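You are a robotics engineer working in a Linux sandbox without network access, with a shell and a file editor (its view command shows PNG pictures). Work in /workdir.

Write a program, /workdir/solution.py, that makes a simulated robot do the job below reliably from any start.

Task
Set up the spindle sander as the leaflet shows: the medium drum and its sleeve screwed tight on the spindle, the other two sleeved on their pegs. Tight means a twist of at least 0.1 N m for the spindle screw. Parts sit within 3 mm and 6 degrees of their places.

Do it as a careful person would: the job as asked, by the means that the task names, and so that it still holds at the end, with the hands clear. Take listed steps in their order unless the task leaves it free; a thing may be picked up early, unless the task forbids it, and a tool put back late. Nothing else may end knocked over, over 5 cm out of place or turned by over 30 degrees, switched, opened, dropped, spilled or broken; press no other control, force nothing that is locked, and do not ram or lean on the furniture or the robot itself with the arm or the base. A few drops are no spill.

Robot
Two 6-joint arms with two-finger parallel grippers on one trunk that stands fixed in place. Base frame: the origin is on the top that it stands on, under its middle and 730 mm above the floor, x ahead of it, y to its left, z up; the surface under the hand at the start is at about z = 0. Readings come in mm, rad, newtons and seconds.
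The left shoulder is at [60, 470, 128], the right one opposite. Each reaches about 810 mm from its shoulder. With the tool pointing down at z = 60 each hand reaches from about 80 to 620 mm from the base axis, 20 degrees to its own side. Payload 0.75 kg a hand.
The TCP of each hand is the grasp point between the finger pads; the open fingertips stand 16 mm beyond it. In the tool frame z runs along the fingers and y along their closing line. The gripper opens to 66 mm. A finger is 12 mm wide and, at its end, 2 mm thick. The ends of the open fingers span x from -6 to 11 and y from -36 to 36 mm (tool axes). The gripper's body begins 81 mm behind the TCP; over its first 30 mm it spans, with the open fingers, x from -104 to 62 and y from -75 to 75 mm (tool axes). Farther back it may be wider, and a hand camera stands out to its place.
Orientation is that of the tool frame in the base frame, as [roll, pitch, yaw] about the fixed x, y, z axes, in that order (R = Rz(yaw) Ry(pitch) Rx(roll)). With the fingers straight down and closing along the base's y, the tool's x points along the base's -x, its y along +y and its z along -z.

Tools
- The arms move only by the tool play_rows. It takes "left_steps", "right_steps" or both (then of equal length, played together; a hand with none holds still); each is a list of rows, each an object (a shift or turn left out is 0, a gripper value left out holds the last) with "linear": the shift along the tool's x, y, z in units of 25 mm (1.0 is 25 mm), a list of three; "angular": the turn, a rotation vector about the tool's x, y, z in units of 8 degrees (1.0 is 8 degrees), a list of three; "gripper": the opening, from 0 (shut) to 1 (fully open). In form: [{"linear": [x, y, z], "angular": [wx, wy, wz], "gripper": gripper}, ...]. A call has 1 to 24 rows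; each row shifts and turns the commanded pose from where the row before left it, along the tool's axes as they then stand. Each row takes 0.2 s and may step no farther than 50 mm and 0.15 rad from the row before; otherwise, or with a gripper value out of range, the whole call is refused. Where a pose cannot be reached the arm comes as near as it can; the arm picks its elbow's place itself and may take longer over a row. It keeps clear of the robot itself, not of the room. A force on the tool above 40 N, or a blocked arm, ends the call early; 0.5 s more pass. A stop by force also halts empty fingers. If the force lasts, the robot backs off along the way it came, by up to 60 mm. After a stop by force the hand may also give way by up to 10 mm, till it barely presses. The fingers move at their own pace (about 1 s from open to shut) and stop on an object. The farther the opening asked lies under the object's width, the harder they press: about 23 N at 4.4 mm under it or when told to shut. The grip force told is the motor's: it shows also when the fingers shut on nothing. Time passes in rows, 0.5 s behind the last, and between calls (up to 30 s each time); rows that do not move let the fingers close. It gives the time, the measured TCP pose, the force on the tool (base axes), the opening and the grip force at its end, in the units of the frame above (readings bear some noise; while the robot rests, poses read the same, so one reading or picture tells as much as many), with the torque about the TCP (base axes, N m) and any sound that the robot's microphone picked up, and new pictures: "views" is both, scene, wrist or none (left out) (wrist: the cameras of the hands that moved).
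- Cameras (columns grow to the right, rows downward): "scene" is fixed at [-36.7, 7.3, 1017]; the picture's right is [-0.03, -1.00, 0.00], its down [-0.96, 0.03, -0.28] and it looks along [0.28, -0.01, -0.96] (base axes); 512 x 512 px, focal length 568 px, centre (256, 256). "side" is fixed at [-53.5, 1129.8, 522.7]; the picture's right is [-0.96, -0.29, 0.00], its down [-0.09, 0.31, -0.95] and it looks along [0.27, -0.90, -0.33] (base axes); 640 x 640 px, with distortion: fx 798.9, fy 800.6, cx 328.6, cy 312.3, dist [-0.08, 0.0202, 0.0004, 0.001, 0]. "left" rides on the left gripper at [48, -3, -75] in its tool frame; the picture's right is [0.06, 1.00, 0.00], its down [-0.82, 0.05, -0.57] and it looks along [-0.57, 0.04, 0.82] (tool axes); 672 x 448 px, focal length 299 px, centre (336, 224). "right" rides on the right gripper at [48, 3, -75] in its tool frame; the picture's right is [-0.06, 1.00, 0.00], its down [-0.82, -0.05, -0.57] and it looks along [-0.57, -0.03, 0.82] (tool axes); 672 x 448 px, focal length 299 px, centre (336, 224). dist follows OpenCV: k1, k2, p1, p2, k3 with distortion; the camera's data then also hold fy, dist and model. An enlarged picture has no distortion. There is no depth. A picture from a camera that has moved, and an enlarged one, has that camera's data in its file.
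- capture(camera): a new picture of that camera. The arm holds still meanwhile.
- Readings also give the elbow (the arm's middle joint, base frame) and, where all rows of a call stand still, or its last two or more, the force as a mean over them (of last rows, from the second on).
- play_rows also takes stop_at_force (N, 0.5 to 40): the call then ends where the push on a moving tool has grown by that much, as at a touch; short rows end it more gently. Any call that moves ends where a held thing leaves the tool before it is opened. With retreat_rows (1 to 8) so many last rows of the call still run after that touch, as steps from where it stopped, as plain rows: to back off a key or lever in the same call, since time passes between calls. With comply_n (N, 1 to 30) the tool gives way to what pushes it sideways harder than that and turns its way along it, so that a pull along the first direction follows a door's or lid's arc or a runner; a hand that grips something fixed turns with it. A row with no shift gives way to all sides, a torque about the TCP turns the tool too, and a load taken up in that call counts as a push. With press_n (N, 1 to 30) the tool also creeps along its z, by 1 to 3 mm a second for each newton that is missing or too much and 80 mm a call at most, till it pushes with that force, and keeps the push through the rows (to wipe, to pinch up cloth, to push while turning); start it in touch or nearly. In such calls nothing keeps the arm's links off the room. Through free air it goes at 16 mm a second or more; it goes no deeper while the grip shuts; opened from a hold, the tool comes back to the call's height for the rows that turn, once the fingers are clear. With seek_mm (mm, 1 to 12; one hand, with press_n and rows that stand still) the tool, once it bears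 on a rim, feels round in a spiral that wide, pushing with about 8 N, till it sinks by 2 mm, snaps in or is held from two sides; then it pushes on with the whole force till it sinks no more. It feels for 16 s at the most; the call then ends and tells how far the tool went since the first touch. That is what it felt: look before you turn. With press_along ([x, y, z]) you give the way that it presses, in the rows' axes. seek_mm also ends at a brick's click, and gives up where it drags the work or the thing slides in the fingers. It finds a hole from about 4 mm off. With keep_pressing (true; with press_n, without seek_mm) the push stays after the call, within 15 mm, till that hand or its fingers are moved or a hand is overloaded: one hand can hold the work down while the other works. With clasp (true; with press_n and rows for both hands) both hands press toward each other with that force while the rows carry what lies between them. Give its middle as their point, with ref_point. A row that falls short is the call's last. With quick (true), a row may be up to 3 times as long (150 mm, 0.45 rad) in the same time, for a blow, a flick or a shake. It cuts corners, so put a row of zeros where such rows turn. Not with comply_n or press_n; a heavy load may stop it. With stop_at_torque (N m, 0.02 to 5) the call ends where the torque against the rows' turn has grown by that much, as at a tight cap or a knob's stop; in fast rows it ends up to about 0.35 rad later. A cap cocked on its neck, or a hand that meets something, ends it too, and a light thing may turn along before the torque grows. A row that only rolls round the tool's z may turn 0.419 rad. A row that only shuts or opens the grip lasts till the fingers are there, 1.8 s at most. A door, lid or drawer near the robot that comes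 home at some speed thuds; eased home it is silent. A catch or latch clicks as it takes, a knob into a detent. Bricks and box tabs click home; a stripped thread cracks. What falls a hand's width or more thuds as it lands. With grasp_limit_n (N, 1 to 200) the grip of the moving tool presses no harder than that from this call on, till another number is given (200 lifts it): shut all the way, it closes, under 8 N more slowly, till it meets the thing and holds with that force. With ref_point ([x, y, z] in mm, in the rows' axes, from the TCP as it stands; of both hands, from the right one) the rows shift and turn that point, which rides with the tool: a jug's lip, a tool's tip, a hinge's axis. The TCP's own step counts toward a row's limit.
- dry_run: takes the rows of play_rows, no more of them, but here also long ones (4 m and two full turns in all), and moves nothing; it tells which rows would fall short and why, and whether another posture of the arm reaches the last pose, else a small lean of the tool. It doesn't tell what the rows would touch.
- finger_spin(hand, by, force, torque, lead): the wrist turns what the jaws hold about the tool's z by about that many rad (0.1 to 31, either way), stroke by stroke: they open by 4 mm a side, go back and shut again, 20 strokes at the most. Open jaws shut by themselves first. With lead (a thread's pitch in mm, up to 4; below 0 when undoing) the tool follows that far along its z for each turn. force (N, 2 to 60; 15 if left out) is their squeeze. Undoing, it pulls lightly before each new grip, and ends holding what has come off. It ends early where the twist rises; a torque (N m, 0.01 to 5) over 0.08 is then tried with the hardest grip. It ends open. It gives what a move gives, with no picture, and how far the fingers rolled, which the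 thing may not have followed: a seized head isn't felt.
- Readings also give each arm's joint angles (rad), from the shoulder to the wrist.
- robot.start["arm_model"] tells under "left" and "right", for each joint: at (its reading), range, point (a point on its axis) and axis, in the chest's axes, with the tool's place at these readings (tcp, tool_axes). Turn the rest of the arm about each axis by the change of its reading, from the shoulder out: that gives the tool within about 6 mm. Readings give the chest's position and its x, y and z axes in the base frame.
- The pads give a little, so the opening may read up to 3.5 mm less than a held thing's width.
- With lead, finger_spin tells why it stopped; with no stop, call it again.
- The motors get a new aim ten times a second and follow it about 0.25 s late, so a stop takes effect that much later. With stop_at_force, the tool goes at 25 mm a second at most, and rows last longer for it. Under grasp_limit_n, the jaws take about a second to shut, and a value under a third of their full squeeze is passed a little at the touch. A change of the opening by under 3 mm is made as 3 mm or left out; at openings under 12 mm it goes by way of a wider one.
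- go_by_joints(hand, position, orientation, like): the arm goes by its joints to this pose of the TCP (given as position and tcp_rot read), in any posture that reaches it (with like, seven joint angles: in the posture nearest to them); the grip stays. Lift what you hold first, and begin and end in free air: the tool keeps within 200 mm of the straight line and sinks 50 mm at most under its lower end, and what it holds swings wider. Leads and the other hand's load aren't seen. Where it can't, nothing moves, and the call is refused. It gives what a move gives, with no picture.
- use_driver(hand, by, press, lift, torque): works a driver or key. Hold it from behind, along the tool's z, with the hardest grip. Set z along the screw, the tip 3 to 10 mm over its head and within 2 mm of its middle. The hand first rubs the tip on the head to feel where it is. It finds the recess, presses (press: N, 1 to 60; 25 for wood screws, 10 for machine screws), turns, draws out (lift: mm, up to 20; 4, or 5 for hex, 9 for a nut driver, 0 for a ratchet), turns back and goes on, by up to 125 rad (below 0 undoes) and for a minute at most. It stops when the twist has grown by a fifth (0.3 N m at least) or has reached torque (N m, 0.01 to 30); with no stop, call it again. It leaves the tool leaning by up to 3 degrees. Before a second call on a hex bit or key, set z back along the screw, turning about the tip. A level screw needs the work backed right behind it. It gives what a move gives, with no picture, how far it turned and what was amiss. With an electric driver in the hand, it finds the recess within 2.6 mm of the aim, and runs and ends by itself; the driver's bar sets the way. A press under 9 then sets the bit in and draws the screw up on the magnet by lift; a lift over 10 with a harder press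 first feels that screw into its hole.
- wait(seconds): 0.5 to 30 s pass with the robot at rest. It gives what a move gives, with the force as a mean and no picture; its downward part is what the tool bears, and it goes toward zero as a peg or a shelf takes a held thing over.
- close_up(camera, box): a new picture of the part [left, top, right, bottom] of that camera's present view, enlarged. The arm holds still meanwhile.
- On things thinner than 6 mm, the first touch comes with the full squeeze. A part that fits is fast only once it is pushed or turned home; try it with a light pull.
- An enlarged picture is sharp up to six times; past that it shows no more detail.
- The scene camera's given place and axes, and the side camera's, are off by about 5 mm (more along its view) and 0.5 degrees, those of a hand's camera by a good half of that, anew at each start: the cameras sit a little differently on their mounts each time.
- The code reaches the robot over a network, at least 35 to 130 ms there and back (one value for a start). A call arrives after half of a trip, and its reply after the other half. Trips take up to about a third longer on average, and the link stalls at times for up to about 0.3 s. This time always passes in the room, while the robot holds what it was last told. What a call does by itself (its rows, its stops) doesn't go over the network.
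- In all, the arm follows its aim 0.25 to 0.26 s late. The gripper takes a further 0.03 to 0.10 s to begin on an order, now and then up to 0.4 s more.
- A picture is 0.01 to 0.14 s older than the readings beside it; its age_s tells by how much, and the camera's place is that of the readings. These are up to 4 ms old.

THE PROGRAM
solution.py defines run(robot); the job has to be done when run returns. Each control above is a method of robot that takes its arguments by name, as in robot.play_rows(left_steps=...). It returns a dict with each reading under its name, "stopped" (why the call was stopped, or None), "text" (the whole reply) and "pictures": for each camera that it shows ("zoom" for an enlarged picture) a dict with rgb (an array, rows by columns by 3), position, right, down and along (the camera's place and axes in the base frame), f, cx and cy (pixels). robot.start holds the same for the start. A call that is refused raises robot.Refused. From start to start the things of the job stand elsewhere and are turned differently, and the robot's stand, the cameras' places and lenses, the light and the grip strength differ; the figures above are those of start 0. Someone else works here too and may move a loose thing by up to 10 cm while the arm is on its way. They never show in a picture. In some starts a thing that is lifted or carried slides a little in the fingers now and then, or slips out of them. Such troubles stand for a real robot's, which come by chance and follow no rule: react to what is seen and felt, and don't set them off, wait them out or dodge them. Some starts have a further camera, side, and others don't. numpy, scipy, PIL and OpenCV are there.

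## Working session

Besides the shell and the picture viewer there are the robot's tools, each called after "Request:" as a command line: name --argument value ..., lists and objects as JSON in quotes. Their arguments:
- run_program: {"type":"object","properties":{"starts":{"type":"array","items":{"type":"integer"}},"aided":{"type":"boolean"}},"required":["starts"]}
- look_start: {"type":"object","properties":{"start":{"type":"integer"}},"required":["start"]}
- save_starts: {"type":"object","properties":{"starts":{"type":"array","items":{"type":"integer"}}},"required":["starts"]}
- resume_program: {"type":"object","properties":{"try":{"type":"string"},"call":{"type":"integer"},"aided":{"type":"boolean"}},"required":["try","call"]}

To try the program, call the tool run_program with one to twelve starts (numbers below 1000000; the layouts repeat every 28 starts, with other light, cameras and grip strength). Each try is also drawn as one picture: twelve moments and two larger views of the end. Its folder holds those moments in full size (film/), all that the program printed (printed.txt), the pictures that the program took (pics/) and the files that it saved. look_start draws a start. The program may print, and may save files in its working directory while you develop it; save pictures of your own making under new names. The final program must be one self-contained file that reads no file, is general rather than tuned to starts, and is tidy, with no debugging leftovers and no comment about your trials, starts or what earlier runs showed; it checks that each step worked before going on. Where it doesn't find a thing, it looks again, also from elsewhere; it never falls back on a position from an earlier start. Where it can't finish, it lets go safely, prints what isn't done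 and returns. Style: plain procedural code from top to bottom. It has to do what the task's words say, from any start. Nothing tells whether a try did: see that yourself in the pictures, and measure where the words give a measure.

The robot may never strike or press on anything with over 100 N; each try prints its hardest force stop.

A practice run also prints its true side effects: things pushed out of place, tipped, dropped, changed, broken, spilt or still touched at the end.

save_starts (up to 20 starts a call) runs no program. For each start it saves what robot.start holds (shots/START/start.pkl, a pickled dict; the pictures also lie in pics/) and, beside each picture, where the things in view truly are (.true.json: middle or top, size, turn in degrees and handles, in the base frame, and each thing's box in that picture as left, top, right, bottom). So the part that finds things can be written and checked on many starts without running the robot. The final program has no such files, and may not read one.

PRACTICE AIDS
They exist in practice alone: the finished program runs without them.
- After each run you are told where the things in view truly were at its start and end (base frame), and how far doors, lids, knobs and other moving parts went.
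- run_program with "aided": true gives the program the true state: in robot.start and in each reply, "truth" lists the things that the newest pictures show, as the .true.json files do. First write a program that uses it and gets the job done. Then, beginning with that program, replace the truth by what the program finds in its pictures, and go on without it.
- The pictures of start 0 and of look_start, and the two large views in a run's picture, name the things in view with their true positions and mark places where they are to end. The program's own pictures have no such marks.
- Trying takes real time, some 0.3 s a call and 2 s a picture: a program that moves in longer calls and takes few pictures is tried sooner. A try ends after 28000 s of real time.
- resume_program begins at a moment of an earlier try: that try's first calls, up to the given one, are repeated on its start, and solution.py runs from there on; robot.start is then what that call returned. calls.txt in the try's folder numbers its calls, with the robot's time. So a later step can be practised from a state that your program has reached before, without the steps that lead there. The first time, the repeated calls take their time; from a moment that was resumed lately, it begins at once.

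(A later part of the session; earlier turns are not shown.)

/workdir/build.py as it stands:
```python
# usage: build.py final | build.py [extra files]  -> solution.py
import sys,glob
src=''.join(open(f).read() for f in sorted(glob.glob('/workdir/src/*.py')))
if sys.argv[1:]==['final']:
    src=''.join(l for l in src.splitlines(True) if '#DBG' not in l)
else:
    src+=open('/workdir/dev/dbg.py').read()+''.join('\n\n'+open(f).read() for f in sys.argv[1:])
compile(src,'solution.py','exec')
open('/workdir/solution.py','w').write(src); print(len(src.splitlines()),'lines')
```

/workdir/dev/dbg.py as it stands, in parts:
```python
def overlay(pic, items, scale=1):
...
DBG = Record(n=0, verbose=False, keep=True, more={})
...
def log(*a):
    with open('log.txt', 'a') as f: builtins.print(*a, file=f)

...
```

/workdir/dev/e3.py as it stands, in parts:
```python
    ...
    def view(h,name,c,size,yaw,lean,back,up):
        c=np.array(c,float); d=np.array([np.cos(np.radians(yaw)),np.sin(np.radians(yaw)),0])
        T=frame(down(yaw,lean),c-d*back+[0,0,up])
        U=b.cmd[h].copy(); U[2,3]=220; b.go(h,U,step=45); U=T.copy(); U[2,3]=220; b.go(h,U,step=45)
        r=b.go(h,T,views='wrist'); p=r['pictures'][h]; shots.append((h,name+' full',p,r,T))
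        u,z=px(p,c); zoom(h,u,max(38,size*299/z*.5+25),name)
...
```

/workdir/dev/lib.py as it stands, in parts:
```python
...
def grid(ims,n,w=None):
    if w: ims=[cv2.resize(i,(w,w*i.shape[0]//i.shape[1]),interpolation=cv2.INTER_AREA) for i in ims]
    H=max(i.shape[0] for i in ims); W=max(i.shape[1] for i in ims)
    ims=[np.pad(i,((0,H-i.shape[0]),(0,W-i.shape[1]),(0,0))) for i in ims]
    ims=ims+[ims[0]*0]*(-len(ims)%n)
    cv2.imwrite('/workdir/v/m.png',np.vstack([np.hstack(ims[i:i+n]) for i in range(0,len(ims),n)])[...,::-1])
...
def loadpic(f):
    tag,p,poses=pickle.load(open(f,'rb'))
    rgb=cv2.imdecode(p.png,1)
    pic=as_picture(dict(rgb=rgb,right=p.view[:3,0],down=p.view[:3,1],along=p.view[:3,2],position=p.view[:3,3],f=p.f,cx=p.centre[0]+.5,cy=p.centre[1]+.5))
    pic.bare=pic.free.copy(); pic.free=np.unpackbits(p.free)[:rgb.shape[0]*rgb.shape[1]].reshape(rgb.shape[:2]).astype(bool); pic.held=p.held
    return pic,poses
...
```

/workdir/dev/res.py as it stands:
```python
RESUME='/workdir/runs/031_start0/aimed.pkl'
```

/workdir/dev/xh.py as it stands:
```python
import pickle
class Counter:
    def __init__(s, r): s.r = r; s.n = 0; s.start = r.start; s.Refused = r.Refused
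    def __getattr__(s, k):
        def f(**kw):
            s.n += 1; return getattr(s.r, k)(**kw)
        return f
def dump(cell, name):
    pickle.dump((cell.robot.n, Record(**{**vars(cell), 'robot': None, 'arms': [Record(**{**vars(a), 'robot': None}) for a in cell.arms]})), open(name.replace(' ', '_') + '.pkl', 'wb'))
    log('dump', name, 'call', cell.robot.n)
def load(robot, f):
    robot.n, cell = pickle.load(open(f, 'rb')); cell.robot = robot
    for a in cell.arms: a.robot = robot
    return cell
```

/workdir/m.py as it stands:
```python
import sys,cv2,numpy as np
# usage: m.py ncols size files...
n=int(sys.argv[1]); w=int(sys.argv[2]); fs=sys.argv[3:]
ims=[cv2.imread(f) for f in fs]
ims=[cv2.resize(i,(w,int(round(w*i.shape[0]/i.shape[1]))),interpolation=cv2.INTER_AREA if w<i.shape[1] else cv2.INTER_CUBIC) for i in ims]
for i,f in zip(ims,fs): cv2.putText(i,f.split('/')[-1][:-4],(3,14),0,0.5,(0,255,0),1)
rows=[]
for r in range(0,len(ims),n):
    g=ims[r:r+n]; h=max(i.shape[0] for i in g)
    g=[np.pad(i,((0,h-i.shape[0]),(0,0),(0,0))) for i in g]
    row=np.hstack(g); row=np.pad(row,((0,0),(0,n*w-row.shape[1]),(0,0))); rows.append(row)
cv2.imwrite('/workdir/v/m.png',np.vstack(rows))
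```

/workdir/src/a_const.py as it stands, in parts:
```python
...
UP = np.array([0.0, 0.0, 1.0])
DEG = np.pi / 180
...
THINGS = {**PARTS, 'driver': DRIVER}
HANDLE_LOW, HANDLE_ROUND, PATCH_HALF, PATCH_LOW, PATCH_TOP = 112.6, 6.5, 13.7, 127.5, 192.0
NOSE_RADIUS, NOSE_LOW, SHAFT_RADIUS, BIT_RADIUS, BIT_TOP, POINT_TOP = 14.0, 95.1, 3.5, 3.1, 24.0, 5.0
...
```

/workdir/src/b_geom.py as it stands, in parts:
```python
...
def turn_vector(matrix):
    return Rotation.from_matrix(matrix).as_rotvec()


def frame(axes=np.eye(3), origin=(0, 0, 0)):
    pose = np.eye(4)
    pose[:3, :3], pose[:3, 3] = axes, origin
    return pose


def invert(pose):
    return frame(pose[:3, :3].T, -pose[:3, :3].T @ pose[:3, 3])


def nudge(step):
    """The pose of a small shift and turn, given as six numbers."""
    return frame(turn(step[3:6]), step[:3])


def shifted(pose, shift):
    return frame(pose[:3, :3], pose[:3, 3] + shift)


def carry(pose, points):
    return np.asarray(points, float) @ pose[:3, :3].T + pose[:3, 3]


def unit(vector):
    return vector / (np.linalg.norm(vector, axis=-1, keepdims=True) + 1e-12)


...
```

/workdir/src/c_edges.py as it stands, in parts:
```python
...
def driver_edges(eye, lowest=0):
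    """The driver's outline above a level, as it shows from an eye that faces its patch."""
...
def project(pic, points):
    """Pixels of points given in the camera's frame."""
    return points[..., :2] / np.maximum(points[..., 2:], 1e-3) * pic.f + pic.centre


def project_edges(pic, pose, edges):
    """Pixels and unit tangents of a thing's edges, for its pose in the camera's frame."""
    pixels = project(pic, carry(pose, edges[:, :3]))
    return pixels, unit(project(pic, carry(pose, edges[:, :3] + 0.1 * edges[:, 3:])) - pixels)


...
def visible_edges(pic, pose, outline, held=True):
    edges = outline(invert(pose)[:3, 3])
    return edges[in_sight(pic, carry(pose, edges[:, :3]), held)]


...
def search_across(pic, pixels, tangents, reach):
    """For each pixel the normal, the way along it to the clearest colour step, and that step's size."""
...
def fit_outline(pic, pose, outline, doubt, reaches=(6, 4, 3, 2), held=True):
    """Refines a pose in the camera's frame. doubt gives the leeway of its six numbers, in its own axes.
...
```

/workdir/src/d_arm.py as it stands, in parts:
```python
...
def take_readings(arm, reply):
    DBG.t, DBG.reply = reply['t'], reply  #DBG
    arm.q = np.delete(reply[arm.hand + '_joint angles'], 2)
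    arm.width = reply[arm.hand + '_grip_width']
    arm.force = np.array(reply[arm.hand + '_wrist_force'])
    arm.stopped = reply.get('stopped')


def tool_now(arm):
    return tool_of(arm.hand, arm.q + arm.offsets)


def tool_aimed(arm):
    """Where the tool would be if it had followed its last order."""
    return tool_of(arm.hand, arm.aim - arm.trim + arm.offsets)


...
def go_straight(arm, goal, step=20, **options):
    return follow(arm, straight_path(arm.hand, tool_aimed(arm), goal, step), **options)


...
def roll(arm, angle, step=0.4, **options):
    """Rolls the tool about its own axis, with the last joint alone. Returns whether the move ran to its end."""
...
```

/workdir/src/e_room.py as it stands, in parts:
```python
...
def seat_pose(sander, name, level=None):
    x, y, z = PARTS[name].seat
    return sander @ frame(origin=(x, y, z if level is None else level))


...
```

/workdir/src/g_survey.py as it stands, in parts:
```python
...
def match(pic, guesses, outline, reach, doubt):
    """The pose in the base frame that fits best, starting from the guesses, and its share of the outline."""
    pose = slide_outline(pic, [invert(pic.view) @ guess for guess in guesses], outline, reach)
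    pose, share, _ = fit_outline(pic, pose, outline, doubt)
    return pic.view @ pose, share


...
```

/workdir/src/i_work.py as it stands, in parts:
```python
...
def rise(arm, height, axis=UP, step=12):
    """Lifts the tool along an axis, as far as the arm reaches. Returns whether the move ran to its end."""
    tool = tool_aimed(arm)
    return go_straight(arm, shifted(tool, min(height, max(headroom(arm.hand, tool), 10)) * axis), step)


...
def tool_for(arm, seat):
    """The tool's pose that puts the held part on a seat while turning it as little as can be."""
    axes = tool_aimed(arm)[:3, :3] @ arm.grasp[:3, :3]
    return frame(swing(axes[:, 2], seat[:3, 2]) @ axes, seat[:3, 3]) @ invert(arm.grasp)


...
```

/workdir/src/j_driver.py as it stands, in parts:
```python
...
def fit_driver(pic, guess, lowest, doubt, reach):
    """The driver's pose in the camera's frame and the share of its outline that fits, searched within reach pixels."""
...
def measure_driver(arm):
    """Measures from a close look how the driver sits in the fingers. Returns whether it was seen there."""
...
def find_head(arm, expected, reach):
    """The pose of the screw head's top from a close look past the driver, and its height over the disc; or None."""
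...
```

Request:
resume_program --try "031_start0" --call 327

```text
start 0: the program ran to its end; ended at 516 s after 14 calls; force stops 0; side effects: sd tools power is still touched; picture: runs/032_start0/film.png
truly, at the start (base frame, mm): spindle sander middle [281.0, -39.0, 82.0], turned -89.0 degrees; bottom washer middle [354.0, 155.0, 23.0], turned -89.0 degrees; medium rubber drum middle [425.0, -25.0, 47.0], turned 12.0 degrees; medium sanding sleeve middle [309.0, 324.0, 47.0], turned -42.0 degrees; small rubber drum middle [164.0, -151.0, 47.0], turned 176.0 degrees; small sanding sleeve middle [293.0, -229.0, 47.0], turned 69.0 degrees; large rubber drum middle [180.0, -250.0, 47.0], turned 97.0 degrees; large sanding sleeve middle [416.0, -250.0, 47.0], turned -121.0 degrees; throat ring middle [347.0, 240.0, 26.0], turned -89.0 degrees; clamp disc middle [267.0, -320.0, 17.0], turned 31.0 degrees; spindle screw middle [266.0, 268.0, 16.0], turned 11.0 degrees; spindle sander board middle [321.0, -36.0, 12.0], turned -89.0 degrees; electric cross screwdriver middle [424.0, -374.0, 171.0], turned -89.0 degrees; way bar (green end pushed in: it drives in; red: o middle [420.0, -374.0, 120.0], slid to 5.0 (shut -5.0, open 5.0); electric cross screwdriver shaft middle [425.0, -374.0, 67.0], turned to -0.0 degrees (shut 0.0, open 360.0); tool block middle [425.0, -374.0, 47.0], turned -89.0 degrees
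truly, at the end (base frame, mm): spindle sander middle [281.0, -39.0, 82.0], turned -89.0 degrees; bottom washer middle [280.0, 9.0, 76.0], turned -61.0 degrees; medium rubber drum middle [281.0, 9.0, 114.0], turned 58.0 degrees; medium sanding sleeve middle [281.0, 9.0, 113.0], turned -76.0 degrees; small rubber drum middle [164.0, -151.0, 47.0], turned 176.0 degrees; small sanding sleeve middle [293.0, -229.0, 47.0], turned 69.0 degrees; large rubber drum middle [180.0, -250.0, 47.0], turned 97.0 degrees; large sanding sleeve middle [416.0, -250.0, 47.0], turned -121.0 degrees; throat ring middle [280.0, 9.0, 78.0], turned -106.0 degrees; clamp disc middle [281.0, 9.0, 153.0], turned -62.0 degrees; spindle screw middle [280.0, 9.0, 149.0], turned -136.0 degrees; electric cross screwdriver middle [283.0, 6.0, 311.0], turned -147.0 degrees; way bar (green end pushed in: it drives in; red: o middle [279.0, 11.0, 261.0], slid to 5.0 (shut -5.0, open 5.0); electric cross screwdriver shaft middle [281.0, 8.0, 208.0], turned to -2334.6 degrees (shut 0.0, open 360.0); spindle sander board middle [321.0, -36.0, 12.0], turned -89.0 degrees; spindle sander leaflet middle [600.0, 18.0, 133.0], turned -91.0 degrees
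truly, parts that move: way bar (green end pushed in: it drives in; red: o slides from -5 (shut) to 5 (open) mm: 5 at the start, 5 to 5 on the way, 5 at the end; electric cross screwdriver shaft turns from 0 (shut) to 360 (open) degrees: -0 at the start, -2334.7 to 0.4 on the way, -2334.6 at the end
```

```bash
cd /workdir; ./lg; cd runs/032_start0; python3 ../../m.py 3 450 d*_head.jpg side.png
```

```text
=====
 head 1 0.73 0.94 [0.01 0.24 16.25] [-1.04 0.78 0.21]
0 [-1.98 6.23 -8.29] [1.09 -1.46] [0.2 -0.2 6.4] [-0.17, 0.03, -0.04] 41.8 None ["right joints allow a turn about the tool's z of: [4.363, -1.571]"] 500.3
 head 2 0.64 0.84 [0.1 0.07 15.39] [-0.23 -0.22 -1.56]
1 [-2.29 8.05 -11.72] [1.26 -1.65] [1.1 0.5 7.1] [-0.03, -0.06, -0.01] 41.8 None ["right joints allow a turn about the tool's z of: [4.363, -1.571]"] 504.0
 head 3 0.6 0.8 [0.15 0.04 12.35] [-0.04 0.08 -4.75]
2 [-2.48 8.88 -12.09] [1.25 -2.] [0.3 1.4 9.1] [-0.17, -0.01, 0.15] 41.8 None ["right joints allow a turn about the tool's z of: [4.363, -1.571]", 'heard: click'] 507.8
 head 4 0.69 0.36 [0.12 -0.09 12.26] [-0.07 0.4 -4.27]
3 [-2.75 8.73 -12.09] [1.35 -1.95] [1.8 1.6 8.3] [0.07, -0.11, 0.2] 41.8 None ["right joints allow a turn about the tool's z of: [4.363, -1.571]"] 511.5
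 head 5 0.68 0.38 [-0.09 0.18 13.51] [-0.54 0.44 -2.97]
4 [-2.22 8.65 -12.93] [1.24 -1.93] [0.6 0.5 8.5] [0.08, -0.12, 0.21] 41.8 None ["right joints allow a turn about the tool's z of: [4.363, -1.571]"] 515.2
 head 6 0.67 0.45 [-0.09 0.17 13.56] [-0.05 0.38 -3.83]
 driver 7 0.75 [-5.3 -0.95 -6.99] [-0.42 -4.14 0.21]
```

View /workdir/v/m.png

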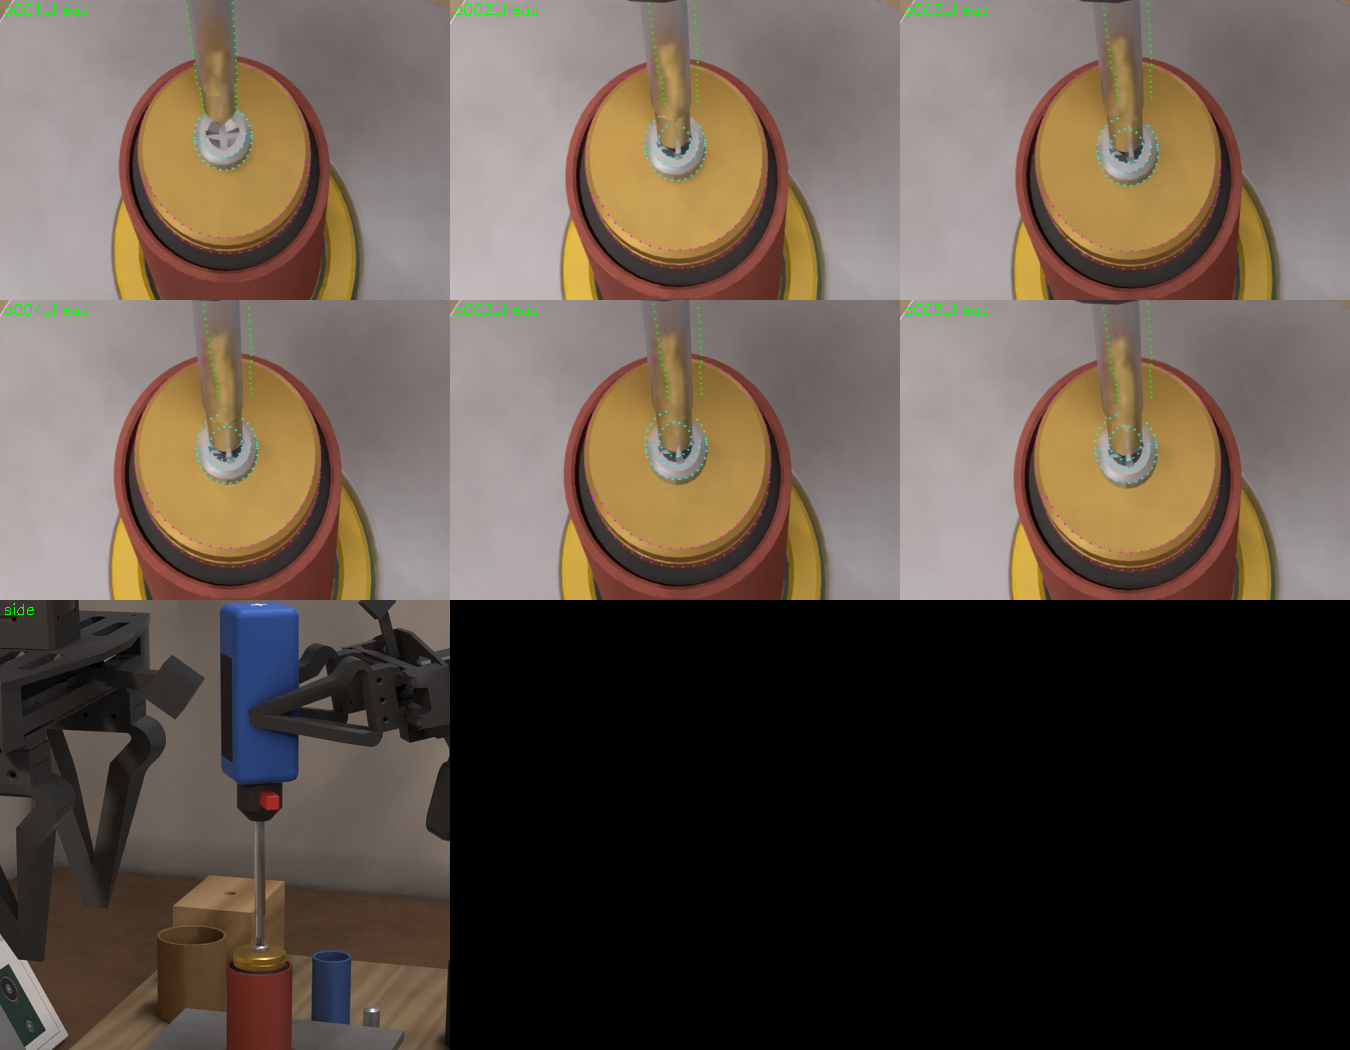

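```bash
cd /workdir && cat > dev/x12.py <<'EOF'
import re
def snd():
    t=DBG.reply['text']; return [l[:300] for l in re.split(r'[\n]',t) if not re.match(r'\s*(t:|left_|right[_ ]|chest)',l)][:4]
def run(robot):
    robot = Counter(robot); cell = load(robot, RESUME); DBG.t=robot.start['t']; DBG.reply=robot.start; log('=====')
    left,arm=cell.arms
    head=seat_pose(cell.sander,'screw')@frame(origin=27*UP); axis=head[:3,2]
    head,h=find_head(arm,head,3)
    goal=tool_for(arm,head); free=arm.force.copy()
    go_straight(arm,shifted(goal,-2*axis),6)
    def st(k):
        over=invert(head)@tool_now(arm)@arm.grasp
        log(k,over[:3,3],over[:2,2]/DEG,'tcp',(tool_now(arm)-tool_aimed(arm))[:3,3],'q',(arm.q-arm.aim+arm.trim)/DEG,arm.force-free,DBG.reply['right_torque'],arm.stopped,snd(),DBG.t)
    st('pre')
    for k in range(3):
        take_readings(arm,robot.play_rows(right_steps=[{}]*24,press_n=10,press_along=(-arm.grasp[:3,2]).tolist())); st(k)
        if k==0: take_readings(arm,robot.wait(seconds=2)); st('wait')
    dump(cell,'pressed')
    log(DBG.reply['text'].split('\n')[0][:300])
    take_readings(arm,robot.wait(seconds=1)); st('wait')
    for k in range(3):
        rise(arm,15,axis,6); st('up')
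    measure_driver(arm); measure_driver(arm)
    find_head(arm,head,3)
    dump(cell,'tight')
EOF
python3 build.py dev/res.py dev/xh.py dev/x12.py
```

```text
1588 lines
```

Request:
resume_program --try "031_start0" --call 327

```text
start 0: the program ran to its end; ended at 521 s after 13 calls; force stops 0; side effects: sd tools power is still touched; picture: runs/033_start0/film.png
truly, at the start (base frame, mm): spindle sander middle [281.0, -39.0, 82.0], turned -89.0 degrees; bottom washer middle [354.0, 155.0, 23.0], turned -89.0 degrees; medium rubber drum middle [425.0, -25.0, 47.0], turned 12.0 degrees; medium sanding sleeve middle [309.0, 324.0, 47.0], turned -42.0 degrees; small rubber drum middle [164.0, -151.0, 47.0], turned 176.0 degrees; small sanding sleeve middle [293.0, -229.0, 47.0], turned 69.0 degrees; large rubber drum middle [180.0, -250.0, 47.0], turned 97.0 degrees; large sanding sleeve middle [416.0, -250.0, 47.0], turned -121.0 degrees; throat ring middle [347.0, 240.0, 26.0], turned -89.0 degrees; clamp disc middle [267.0, -320.0, 17.0], turned 31.0 degrees; spindle screw middle [266.0, 268.0, 16.0], turned 11.0 degrees; spindle sander board middle [321.0, -36.0, 12.0], turned -89.0 degrees; electric cross screwdriver middle [424.0, -374.0, 171.0], turned -89.0 degrees; way bar (green end pushed in: it drives in; red: o middle [420.0, -374.0, 120.0], slid to 5.0 (shut -5.0, open 5.0); electric cross screwdriver shaft middle [425.0, -374.0, 67.0], turned to -0.0 degrees (shut 0.0, open 360.0); tool block middle [425.0, -374.0, 47.0], turned -89.0 degrees
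truly, at the end (base frame, mm): spindle sander middle [281.0, -39.0, 82.0], turned -89.0 degrees; bottom washer middle [280.0, 9.0, 76.0], turned -62.0 degrees; medium rubber drum middle [281.0, 9.0, 114.0], turned 57.0 degrees; medium sanding sleeve middle [281.0, 9.0, 113.0], turned -77.0 degrees; small rubber drum middle [164.0, -151.0, 47.0], turned 176.0 degrees; small sanding sleeve middle [293.0, -229.0, 47.0], turned 69.0 degrees; large rubber drum middle [180.0, -250.0, 47.0], turned 97.0 degrees; large sanding sleeve middle [416.0, -250.0, 47.0], turned -121.0 degrees; throat ring middle [280.0, 9.0, 78.0], turned -106.0 degrees; clamp disc middle [281.0, 9.0, 153.0], turned -64.0 degrees; spindle screw middle [280.0, 9.0, 149.0], turned -130.0 degrees; electric cross screwdriver middle [281.0, 8.0, 322.0], turned -149.0 degrees; way bar (green end pushed in: it drives in; red: o middle [280.0, 13.0, 271.0], slid to 5.0 (shut -5.0, open 5.0); electric cross screwdriver shaft middle [284.0, 10.0, 218.0], turned to -2327.7 degrees (shut 0.0, open 360.0); spindle sander board middle [321.0, -36.0, 12.0], turned -89.0 degrees; spindle sander leaflet middle [600.0, 18.0, 133.0], turned -91.0 degrees
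truly, parts that move: way bar (green end pushed in: it drives in; red: o slides from -5 (shut) to 5 (open) mm: 5 at the start, 5 to 5 on the way, 5 at the end; electric cross screwdriver shaft turns from 0 (shut) to 360 (open) degrees: -0 at the start, -2327.7 to 0.4 on the way, -2327.7 at the end
```

```bash
cd /workdir && ./lg; cd runs/033_start0; python3 ../../m.py 2 600 ../032_start0/d007_driver.jpg $(ls d*_driver.jpg | tail -1) $(ls d*_head.jpg | tail -1)
```

```text
=====
 head 1 0.76 0.94 [0.01 0.23 16.31] [-1.03 0.76 0.3]
pre [0.62 -0.83 -3.02] [-0.36 0.25] tcp [-0.11 0.39 -0.97] q [0. 0.11 -0.22 0.58 0.04 -0.62] [-0.5 -2.2 -3.] [-0.01, -0.07, -0.04] None [] 496.8
0 [-2.25 8. -9.37] [1.36 -1.58] tcp [3.57 -1.59 -7.74] q [-0.4 0.17 2.65 -4.81 -0.53 5.51] [-1.1 -0.8 7.6] [-0.14, 0.09, 0.06] None [] 502.1
wait [-2.35 7.53 -11.79] [1.27 -1.48] tcp [3.39 -1.24 -10.12] q [-0.4 0.29 2.87 -4.92 -0.65 5.8] [0.8 -0.6 5.2] [-0.09, -0.11, 0.01] None [] 504.7
1 [-2.4 9.03 -12.59] [1.13 -2.12] tcp [3.11 -0.85 -11.04] q [-0.4 0.29 3.39 -6.01 -0.88 6.37] [1.1 -0.8 7.7] [0.07, -0.2, 0.23] None ['heard: click'] 510.0
2 [-2.54 8.85 -12.69] [1.32 -1.99] tcp [3.3 -1.23 -11.13] q [-0.4 0.29 3.39 -5.95 -0.76 6.6] [0.8 0.6 7.2] [0.09, -0.16, 0.24] None [] 515.4
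dump pressed call 333
t: 515.4
wait [-2.54 8.85 -12.69] [1.32 -1.99] tcp [3.3 -1.23 -11.13] q [-0.4 0.29 3.39 -5.95 -0.76 6.6] [1.7 1.1 8.7] [0.04, -0.16, 0.23] None [] 516.9
up [-0.83 4.21 -12.52] [0.43 -0.6] tcp [2.59 -0.47 -25.63] q [-0.41 0.72 4.53 -5. -1.34 7.12] [0.9 -0.7 0.8] [0.46, -0.14, 0.34] None [] 518.3
up [2.11 -0.64 -12.88] [-0.85 0.75] tcp [1.56 0.17 -40.77] q [-0.35 1.13 5.72 -3.79 -1.68 7.16] [1. -2.6 -8.] [0.48, -0.08, 0.39] None [] 519.6
up [4.71 -4. -7.67] [-1.91 1.39] tcp [0.01 0.56 -50.54] q [-0.13 1.29 6.67 -3.11 -1.55 7.07] [0.1 -3.5 -4.7] [0.05, 0.11, 0.08] None [] 521.0
 driver 2 0.78 [0.95 0.16 -0.17] [-0.76 2.56 -0.25]
 driver 3 0.68 [2.33 0.63 2.52] [-0.22 1.6 0.11]
 head 4 0.37 0.24 [-0.08 -0.04 13.] [-0.04 -3.77 -6.15]
dump tight call 340
```

View /workdir/v/m.png

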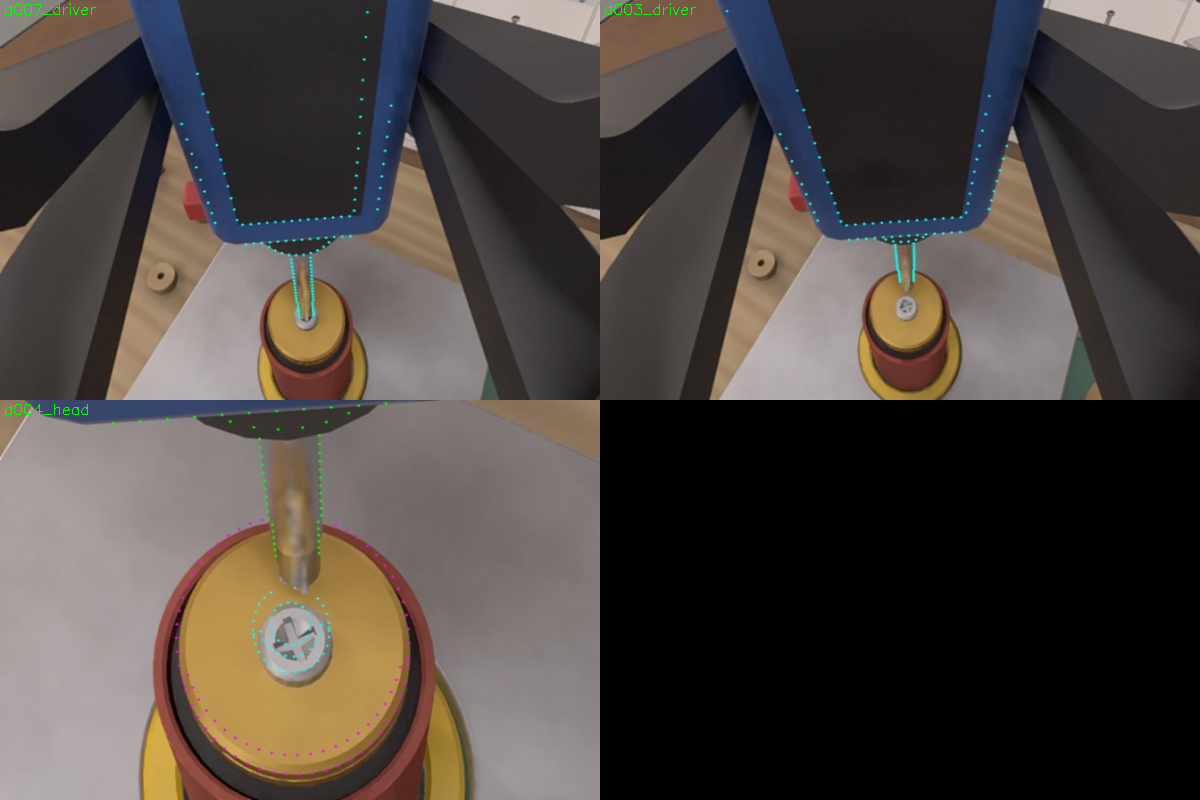

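```bash
cd /workdir && cat > dev/h7.py <<'EOF'
exec(open('/workdir/dev/lib.py').read())
import builtins
log=lambda *a: None
show=lambda *a: 0
rng=np.random.default_rng(0); ims=[]
for n in (4,7,10):
    pic,poses=loadpic('runs/030_start0/d%03d.pkl'%n); g=pic.held[1]; M=frame(origin=178*UP)
    for k in range(4):
        g2=g@M@nudge(np.r_[rng.normal(0,3),0,rng.normal(0,5),0,rng.normal(0,.05),0])@invert(M) if k else g
        p,s=fit_driver(pic,g2,0,[2,1,3,.02,.04,.03],10); d=invert(g)@p
        print(n,round(s,2),d[:3,3],turn_vector(d[:3,:3])/DEG)
        if k==0: ims.append(overlay(pic,[(p,driver_edges,False)],2)[200:860,400:1000])
grid(ims[:2],2)
EOF
python3 dev/h7.py
```

```text
4 0.75 [ 0.91 -0.03  4.65] [-0.01  0.55  0.12]
4 0.75 [ 0.9  -0.04  4.65] [-0.01  0.56  0.11]
4 0.75 [ 0.92 -0.03  4.64] [-0.01  0.55  0.09]
4 0.75 [ 0.92 -0.04  4.66] [-0.01  0.55  0.11]
7 0.74 [-0.22 -0.04  4.43] [-0.02  1.    0.06]
7 0.73 [0.95 0.05 3.33] [ 0.17  0.26 -0.25]
7 0.69 [ 2.76 -0.14  1.45] [-0.04 -0.98  0.12]
7 0.73 [0.93 0.05 3.34] [ 0.16  0.27 -0.25]
10 0.74 [ 1.14 -0.12  4.67] [-0.04  0.46  0.16]
10 0.74 [ 1.14 -0.12  4.67] [-0.04  0.46  0.16]
10 0.74 [ 1.14 -0.12  4.67] [-0.04  0.46  0.16]
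10 0.74 [ 1.16 -0.12  4.68] [-0.04  0.46  0.16]
```

View /workdir/v/m.png

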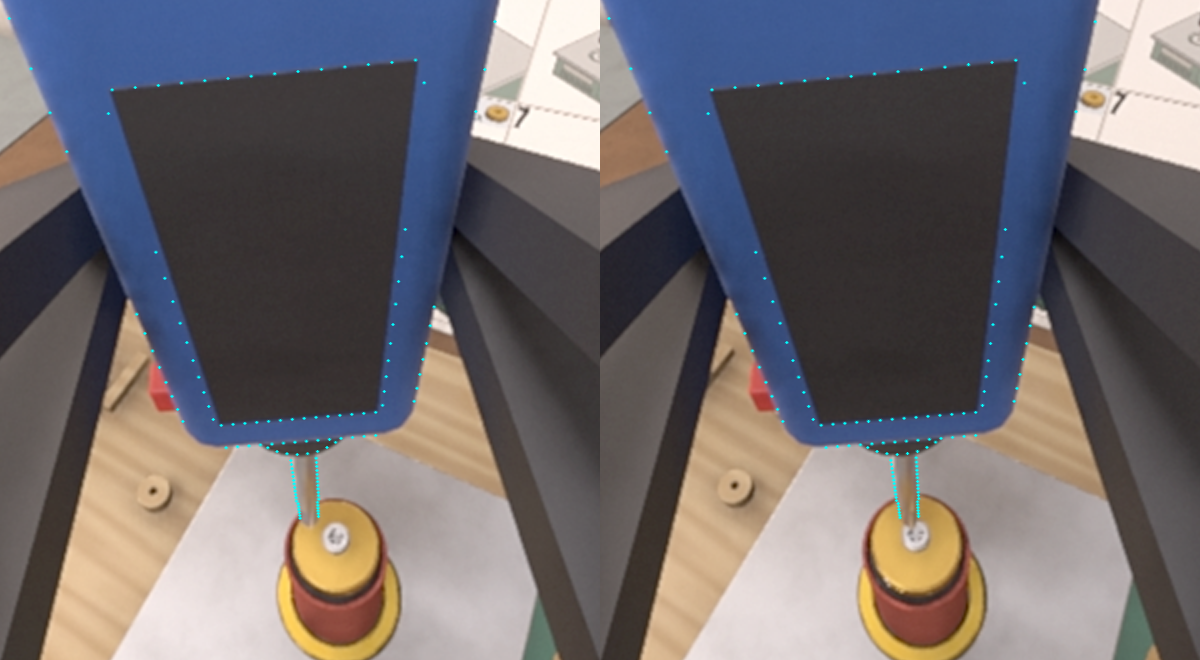

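```bash
cd /workdir && cat > dev/h8.py <<'EOF'
exec(open('/workdir/dev/lib.py').read())
def corners(pic,seed):
    im=pic.image; blue=(im[...,2]+5)/(im[...,0]+5)>1.25
    n,lab=cv2.connectedComponents((~blue).astype(np.uint8),connectivity=4); m=(lab==lab[int(seed[1]),int(seed[0])]).astype(np.uint8)
    c=max(cv2.findContours(m,0,1)[0],key=len); q=cv2.approxPolyDP(c,6,True)[:,0].astype(float); assert len(q)==4,q
    q=q[np.argsort(np.arctan2(*(q-q.mean(0)).T[::-1]))]  # TL,TR,BR,BL
    for it in range(2):
        L=[]
        for a,b in zip(q,np.roll(q,-1,0)):
            px=a+np.linspace(.1,.9,40)[:,None]*(b-a); t=np.tile(unit(b-a),(40,1)); nn,o,s=search_across(pic,px,t,2); pts=px+nn*o[:,None]
            vx,vy,x,y=cv2.fitLine(pts.astype(np.float32),cv2.DIST_HUBER,0,.01,.01)[:,0]; L.append(np.cross([x,y,1],[x+vx,y+vy,1]))
        q=np.array([(lambda v:v[:2]/v[2])(np.cross(L[i-1],L[i])) for i in range(4)])
    return q
P=[]
for f in ['029_start0/d001','029_start0/d002','029_start0/d003','030_start0/d004','030_start0/d007','030_start0/d010']:
    pic,poses=loadpic('runs/'+f+'.pkl'); g=pic.held[1] if pic.held else poses[0]@frame(origin=-168*UP)
    q=corners(pic,project(pic,carry(g,[21,0,160]))); P.append((pic,g,q))
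def model(h): return np.array([[21.3,-13,160+h],[21.3,13,160+h],[21.3,13,160-h],[21.3,-13,160-h]])
for pic,g,q in P:
    r=least_squares(lambda x:np.r_[(project(pic,carry(g@nudge(x[:6]),model(x[6])))-q).ravel()],np.r_[np.zeros(6),32]); p=g@nudge(r.x[:6])
    c=carry(p,[21.3,0,160]); w=pic.view@p
    print(round(r.x[6],2),np.abs(r.fun).max().round(2),'cam',c,'world',carry(w,[21.3,0,160]),w[:2,2]/DEG,'eye',pic.view[:3,3])
EOF
python3 dev/h8.py; grep -h -A12 -i 'screwdriver"' shots/0/pics/*scene*.true.json | tr -d ' \n' | cut -c1-400; echo; python3 - <<'EOF'
import json,glob
for f in glob.glob('/workdir/shots/0/pics/*scene*.true.json'):
    t=json.load(open(f)); t=t if isinstance(t,list) else t.get('things',t)
    for x in t:
        if 'driver' in x['name'] or 'block' in x['name'] or 'bar' in x['name']: print(x)
EOF
```

```text
40.95 0.43 cam [ -7.09 -51.1  170.88] world [ 420.48 -383.36  167.14] [ -4.53 -10.39] eye [ 430.39 -536.82  257.76]
32.31 0.01 cam [  0.67 -18.3  118.75] world [ 420.79 -399.81  178.28] [-1.3  -0.39] eye [ 423.66 -492.62  254.53]
40.53 3.4 cam [  1.16 -24.76 120.22] world [ 421.33 -393.    172.  ] [ -1.8  -12.64] eye [ 428.36 -491.08  245.47]
28.92 3.25 cam [ 1.49  5.17 73.68] world [255.61  -2.7  358.52] [2.34 2.4 ] eye [216.73 -27.52 416.24]
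35.25 0.16 cam [ 1.1   7.61 79.44] world [263.58  -5.29 337.88] [-1.5  -1.31] eye [223.36 -31.44 401.66]
33.36 0.52 cam [ 1.17  6.91 79.15] world [267.68  -5.77 335.29] [ 1.2  -0.71] eye [227.07 -31.87 398.4 ]
{"time_s":0.0,"things":[{"name":"spindlesander","centre":[281.0,-39.0,82.0],"size":[265.0,160.0,140.0],"yaw":-89.0,"tilt":0,"foot_top_z":[12.0,152.0],"box":[203,184,354,277]},{"name":"bottomwasher","centre":[354.0,155.0,23.0],"size":[43.0,43.0,5.0],"yaw":-89.0,"tilt":0,"foot_top_z":[20.0,25.0],"box":[162,192,185,215]},{"name":"mediumrubberdrum","centre":[425.0,-25.0,47.0],"size":[38.0,38.0,70.0],"

{'name': 'electric cross screwdriver', 'centre': [424.0, -374.0, 171.0], 'size': [42.0, 42.0, 134.0], 'yaw': -89.0, 'tilt': 0, 'foot_top_z': [104.0, 238.0], 'box': [464, 90, 512, 141]}
{'name': 'way bar (green end pushed in: it drives in; red: o', 'centre': [420.0, -374.0, 120.0], 'moves': 'slides', 'axis': [-1.0, -0.01, -0.01], 'now': 5.0, 'shut_open': [-5.0, 5.0]}
{'name': 'electric cross screwdriver shaft', 'centre': [425.0, -374.0, 67.0], 'moves': 'turns', 'axis': [-0.01, 0.0, 1.0], 'pivot': [425.0, -374.0, 18.0], 'now': -0.0, 'shut_open': [0.0, 360.0]}
{'name': 'tool block', 'centre': [425.0, -374.0, 47.0], 'size': [105.0, 70.0, 70.0], 'yaw': -89.0, 'tilt': 0, 'foot_top_z': [12.0, 82.0], 'box': [421, 138, 492, 181]}
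```

```bash
cd /workdir && sed -i 's/112.6, 6.5, 13.7, 127.5, 192.0/112.6, 6.5, 13.0, 127.7, 192.3/' src/a_const.py && cat > dev/h9.py <<'EOF'
exec(open('/workdir/dev/lib.py').read())
log=lambda *a: None
show=lambda *a: 0
M=frame(origin=178*UP); D=[]
for f,low,dz in [('029_start0/d001',64,2),('029_start0/d002',64,11),('029_start0/d003',64,11),('029_start0/d005',0,11),('030_start0/d004',0,0),('030_start0/d007',0,0),('030_start0/d010',0,0),('030_start0/d009',0,0),('032_start0/d007',0,7),('033_start0/d002',0,0)]:
    pic,poses=loadpic('runs/'+f+'.pkl'); g=pic.held[1] if pic.held else poses[0]@frame(origin=(dz-178)*UP)
    D.append([pic,fit_driver(pic,g,low,[3,3,3,.03,.04,.04],10)[0],low])
names='HANDLE_LOW HANDLE_ROUND NOSE_RADIUS NOSE_LOW SHAFT_RADIUS BIT_RADIUS PATCH_LOW PATCH_TOP'.split(); G=globals()
def O(low): return lambda e: driver_edges(e+178*UP,low)-[0,0,178,0,0,0]
for it in range(6):
    S=[]
    for d in D:
        p,s,_=fit_outline(d[0],d[1]@M,O(d[2]),[3,3,3,.03,.03,.03],(5,4,3,2),False); d[1]=p@invert(M); S.append(round(s,2))
    for n in names:
        v=G[n]; ds=np.linspace(-1,1,13)*(2.4 if it<2 else .6); sc=[]
        for dd in ds:
            G[n]=v+dd; t=0
            for pic,g,low in D:
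                e=visible_edges(pic,g@M,O(low),False); px,tt=project_edges(pic,g@M,e); nn,o,s=search_across(pic,px,tt,3); t+=(np.exp(-o**2/2.)*np.minimum(s,15)).mean()
            sc.append(t-.02*abs(dd))
        G[n]=v+ds[np.argmax(sc)]
    print([round(float(G[n]),1) for n in names],S)
for pic,g,low in D: print(g[:3,3],carry(g,178*UP),(pic.view@g)[:3,3])
grid([overlay(D[k][0],[(D[k][1],lambda e:driver_edges(e,D[k][2]),False)]) for k in (1,5,7,8)],2,672)
EOF
python3 dev/h9.py
```

```text
[113.0, 6.5, 14.0, 94.7, 3.5, 3.1, 127.7, 192.3] [0.94, 0.94, 0.92, 0.81, 0.92, 0.9, 0.9, 0.84, 0.87, 0.88]
[113.0, 6.5, 14.0, 94.7, 3.5, 3.1, 127.7, 192.3] [0.94, 0.97, 0.95, 0.87, 0.93, 0.9, 0.92, 0.93, 0.97, 0.93]
[113.1, 6.4, 14.0, 94.7, 3.4, 3.0, 127.7, 192.3] [0.94, 0.97, 0.95, 0.87, 0.93, 0.91, 0.92, 0.93, 0.97, 0.94]
[113.2, 6.3, 14.0, 94.7, 3.3, 3.0, 127.7, 192.3] [0.94, 0.98, 0.95, 0.93, 0.93, 0.91, 0.93, 0.94, 0.98, 0.93]
[113.3, 6.3, 14.0, 94.7, 3.3, 3.0, 127.7, 192.3] [0.94, 0.99, 0.97, 0.95, 0.96, 0.93, 0.94, 0.95, 0.96, 0.92]
[113.3, 6.3, 14.0, 94.7, 3.3, 3.0, 127.7, 192.3] [0.94, 0.99, 0.97, 0.99, 0.95, 0.93, 0.95, 0.96, 0.97, 0.94]
[  2.66  45.56 284.53] [ -8.24 -74.88 153.92] [ 424.55 -377.37   17.8 ]
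[ 10.08  71.87 252.6 ] [  0.02 -46.27 119.83] [ 424.66 -377.67   18.19]
[ 11.16  65.37 245.07] [  0.24 -52.01 111.7 ] [ 424.69 -377.34   18.52]
[ 13.56  96.8  206.81] [ -0.77 -21.37  74.46] [ 422.93 -380.11  110.52]
[ 13.4   96.48 207.97] [ -0.71 -20.95  74.95] [275.28  10.21 197.4 ]
[ 13.39  96.37 208.03] [ -0.71 -20.95  74.91] [281.91   4.65 182.54]
[ 13.34  96.35 208.08] [ -0.72 -20.93  74.92] [285.59   4.24 179.24]
[ 13.38  96.6  207.22] [ -0.75 -21.22  74.55] [284.95   3.81 179.7 ]
[ 11.13 102.66 201.35] [ -0.38 -22.28  75.09] [284.88   4.58 155.82]
[ 10.82  91.63 212.23] [ -0.43 -20.3   74.29] [285.95   5.5  160.63]
```

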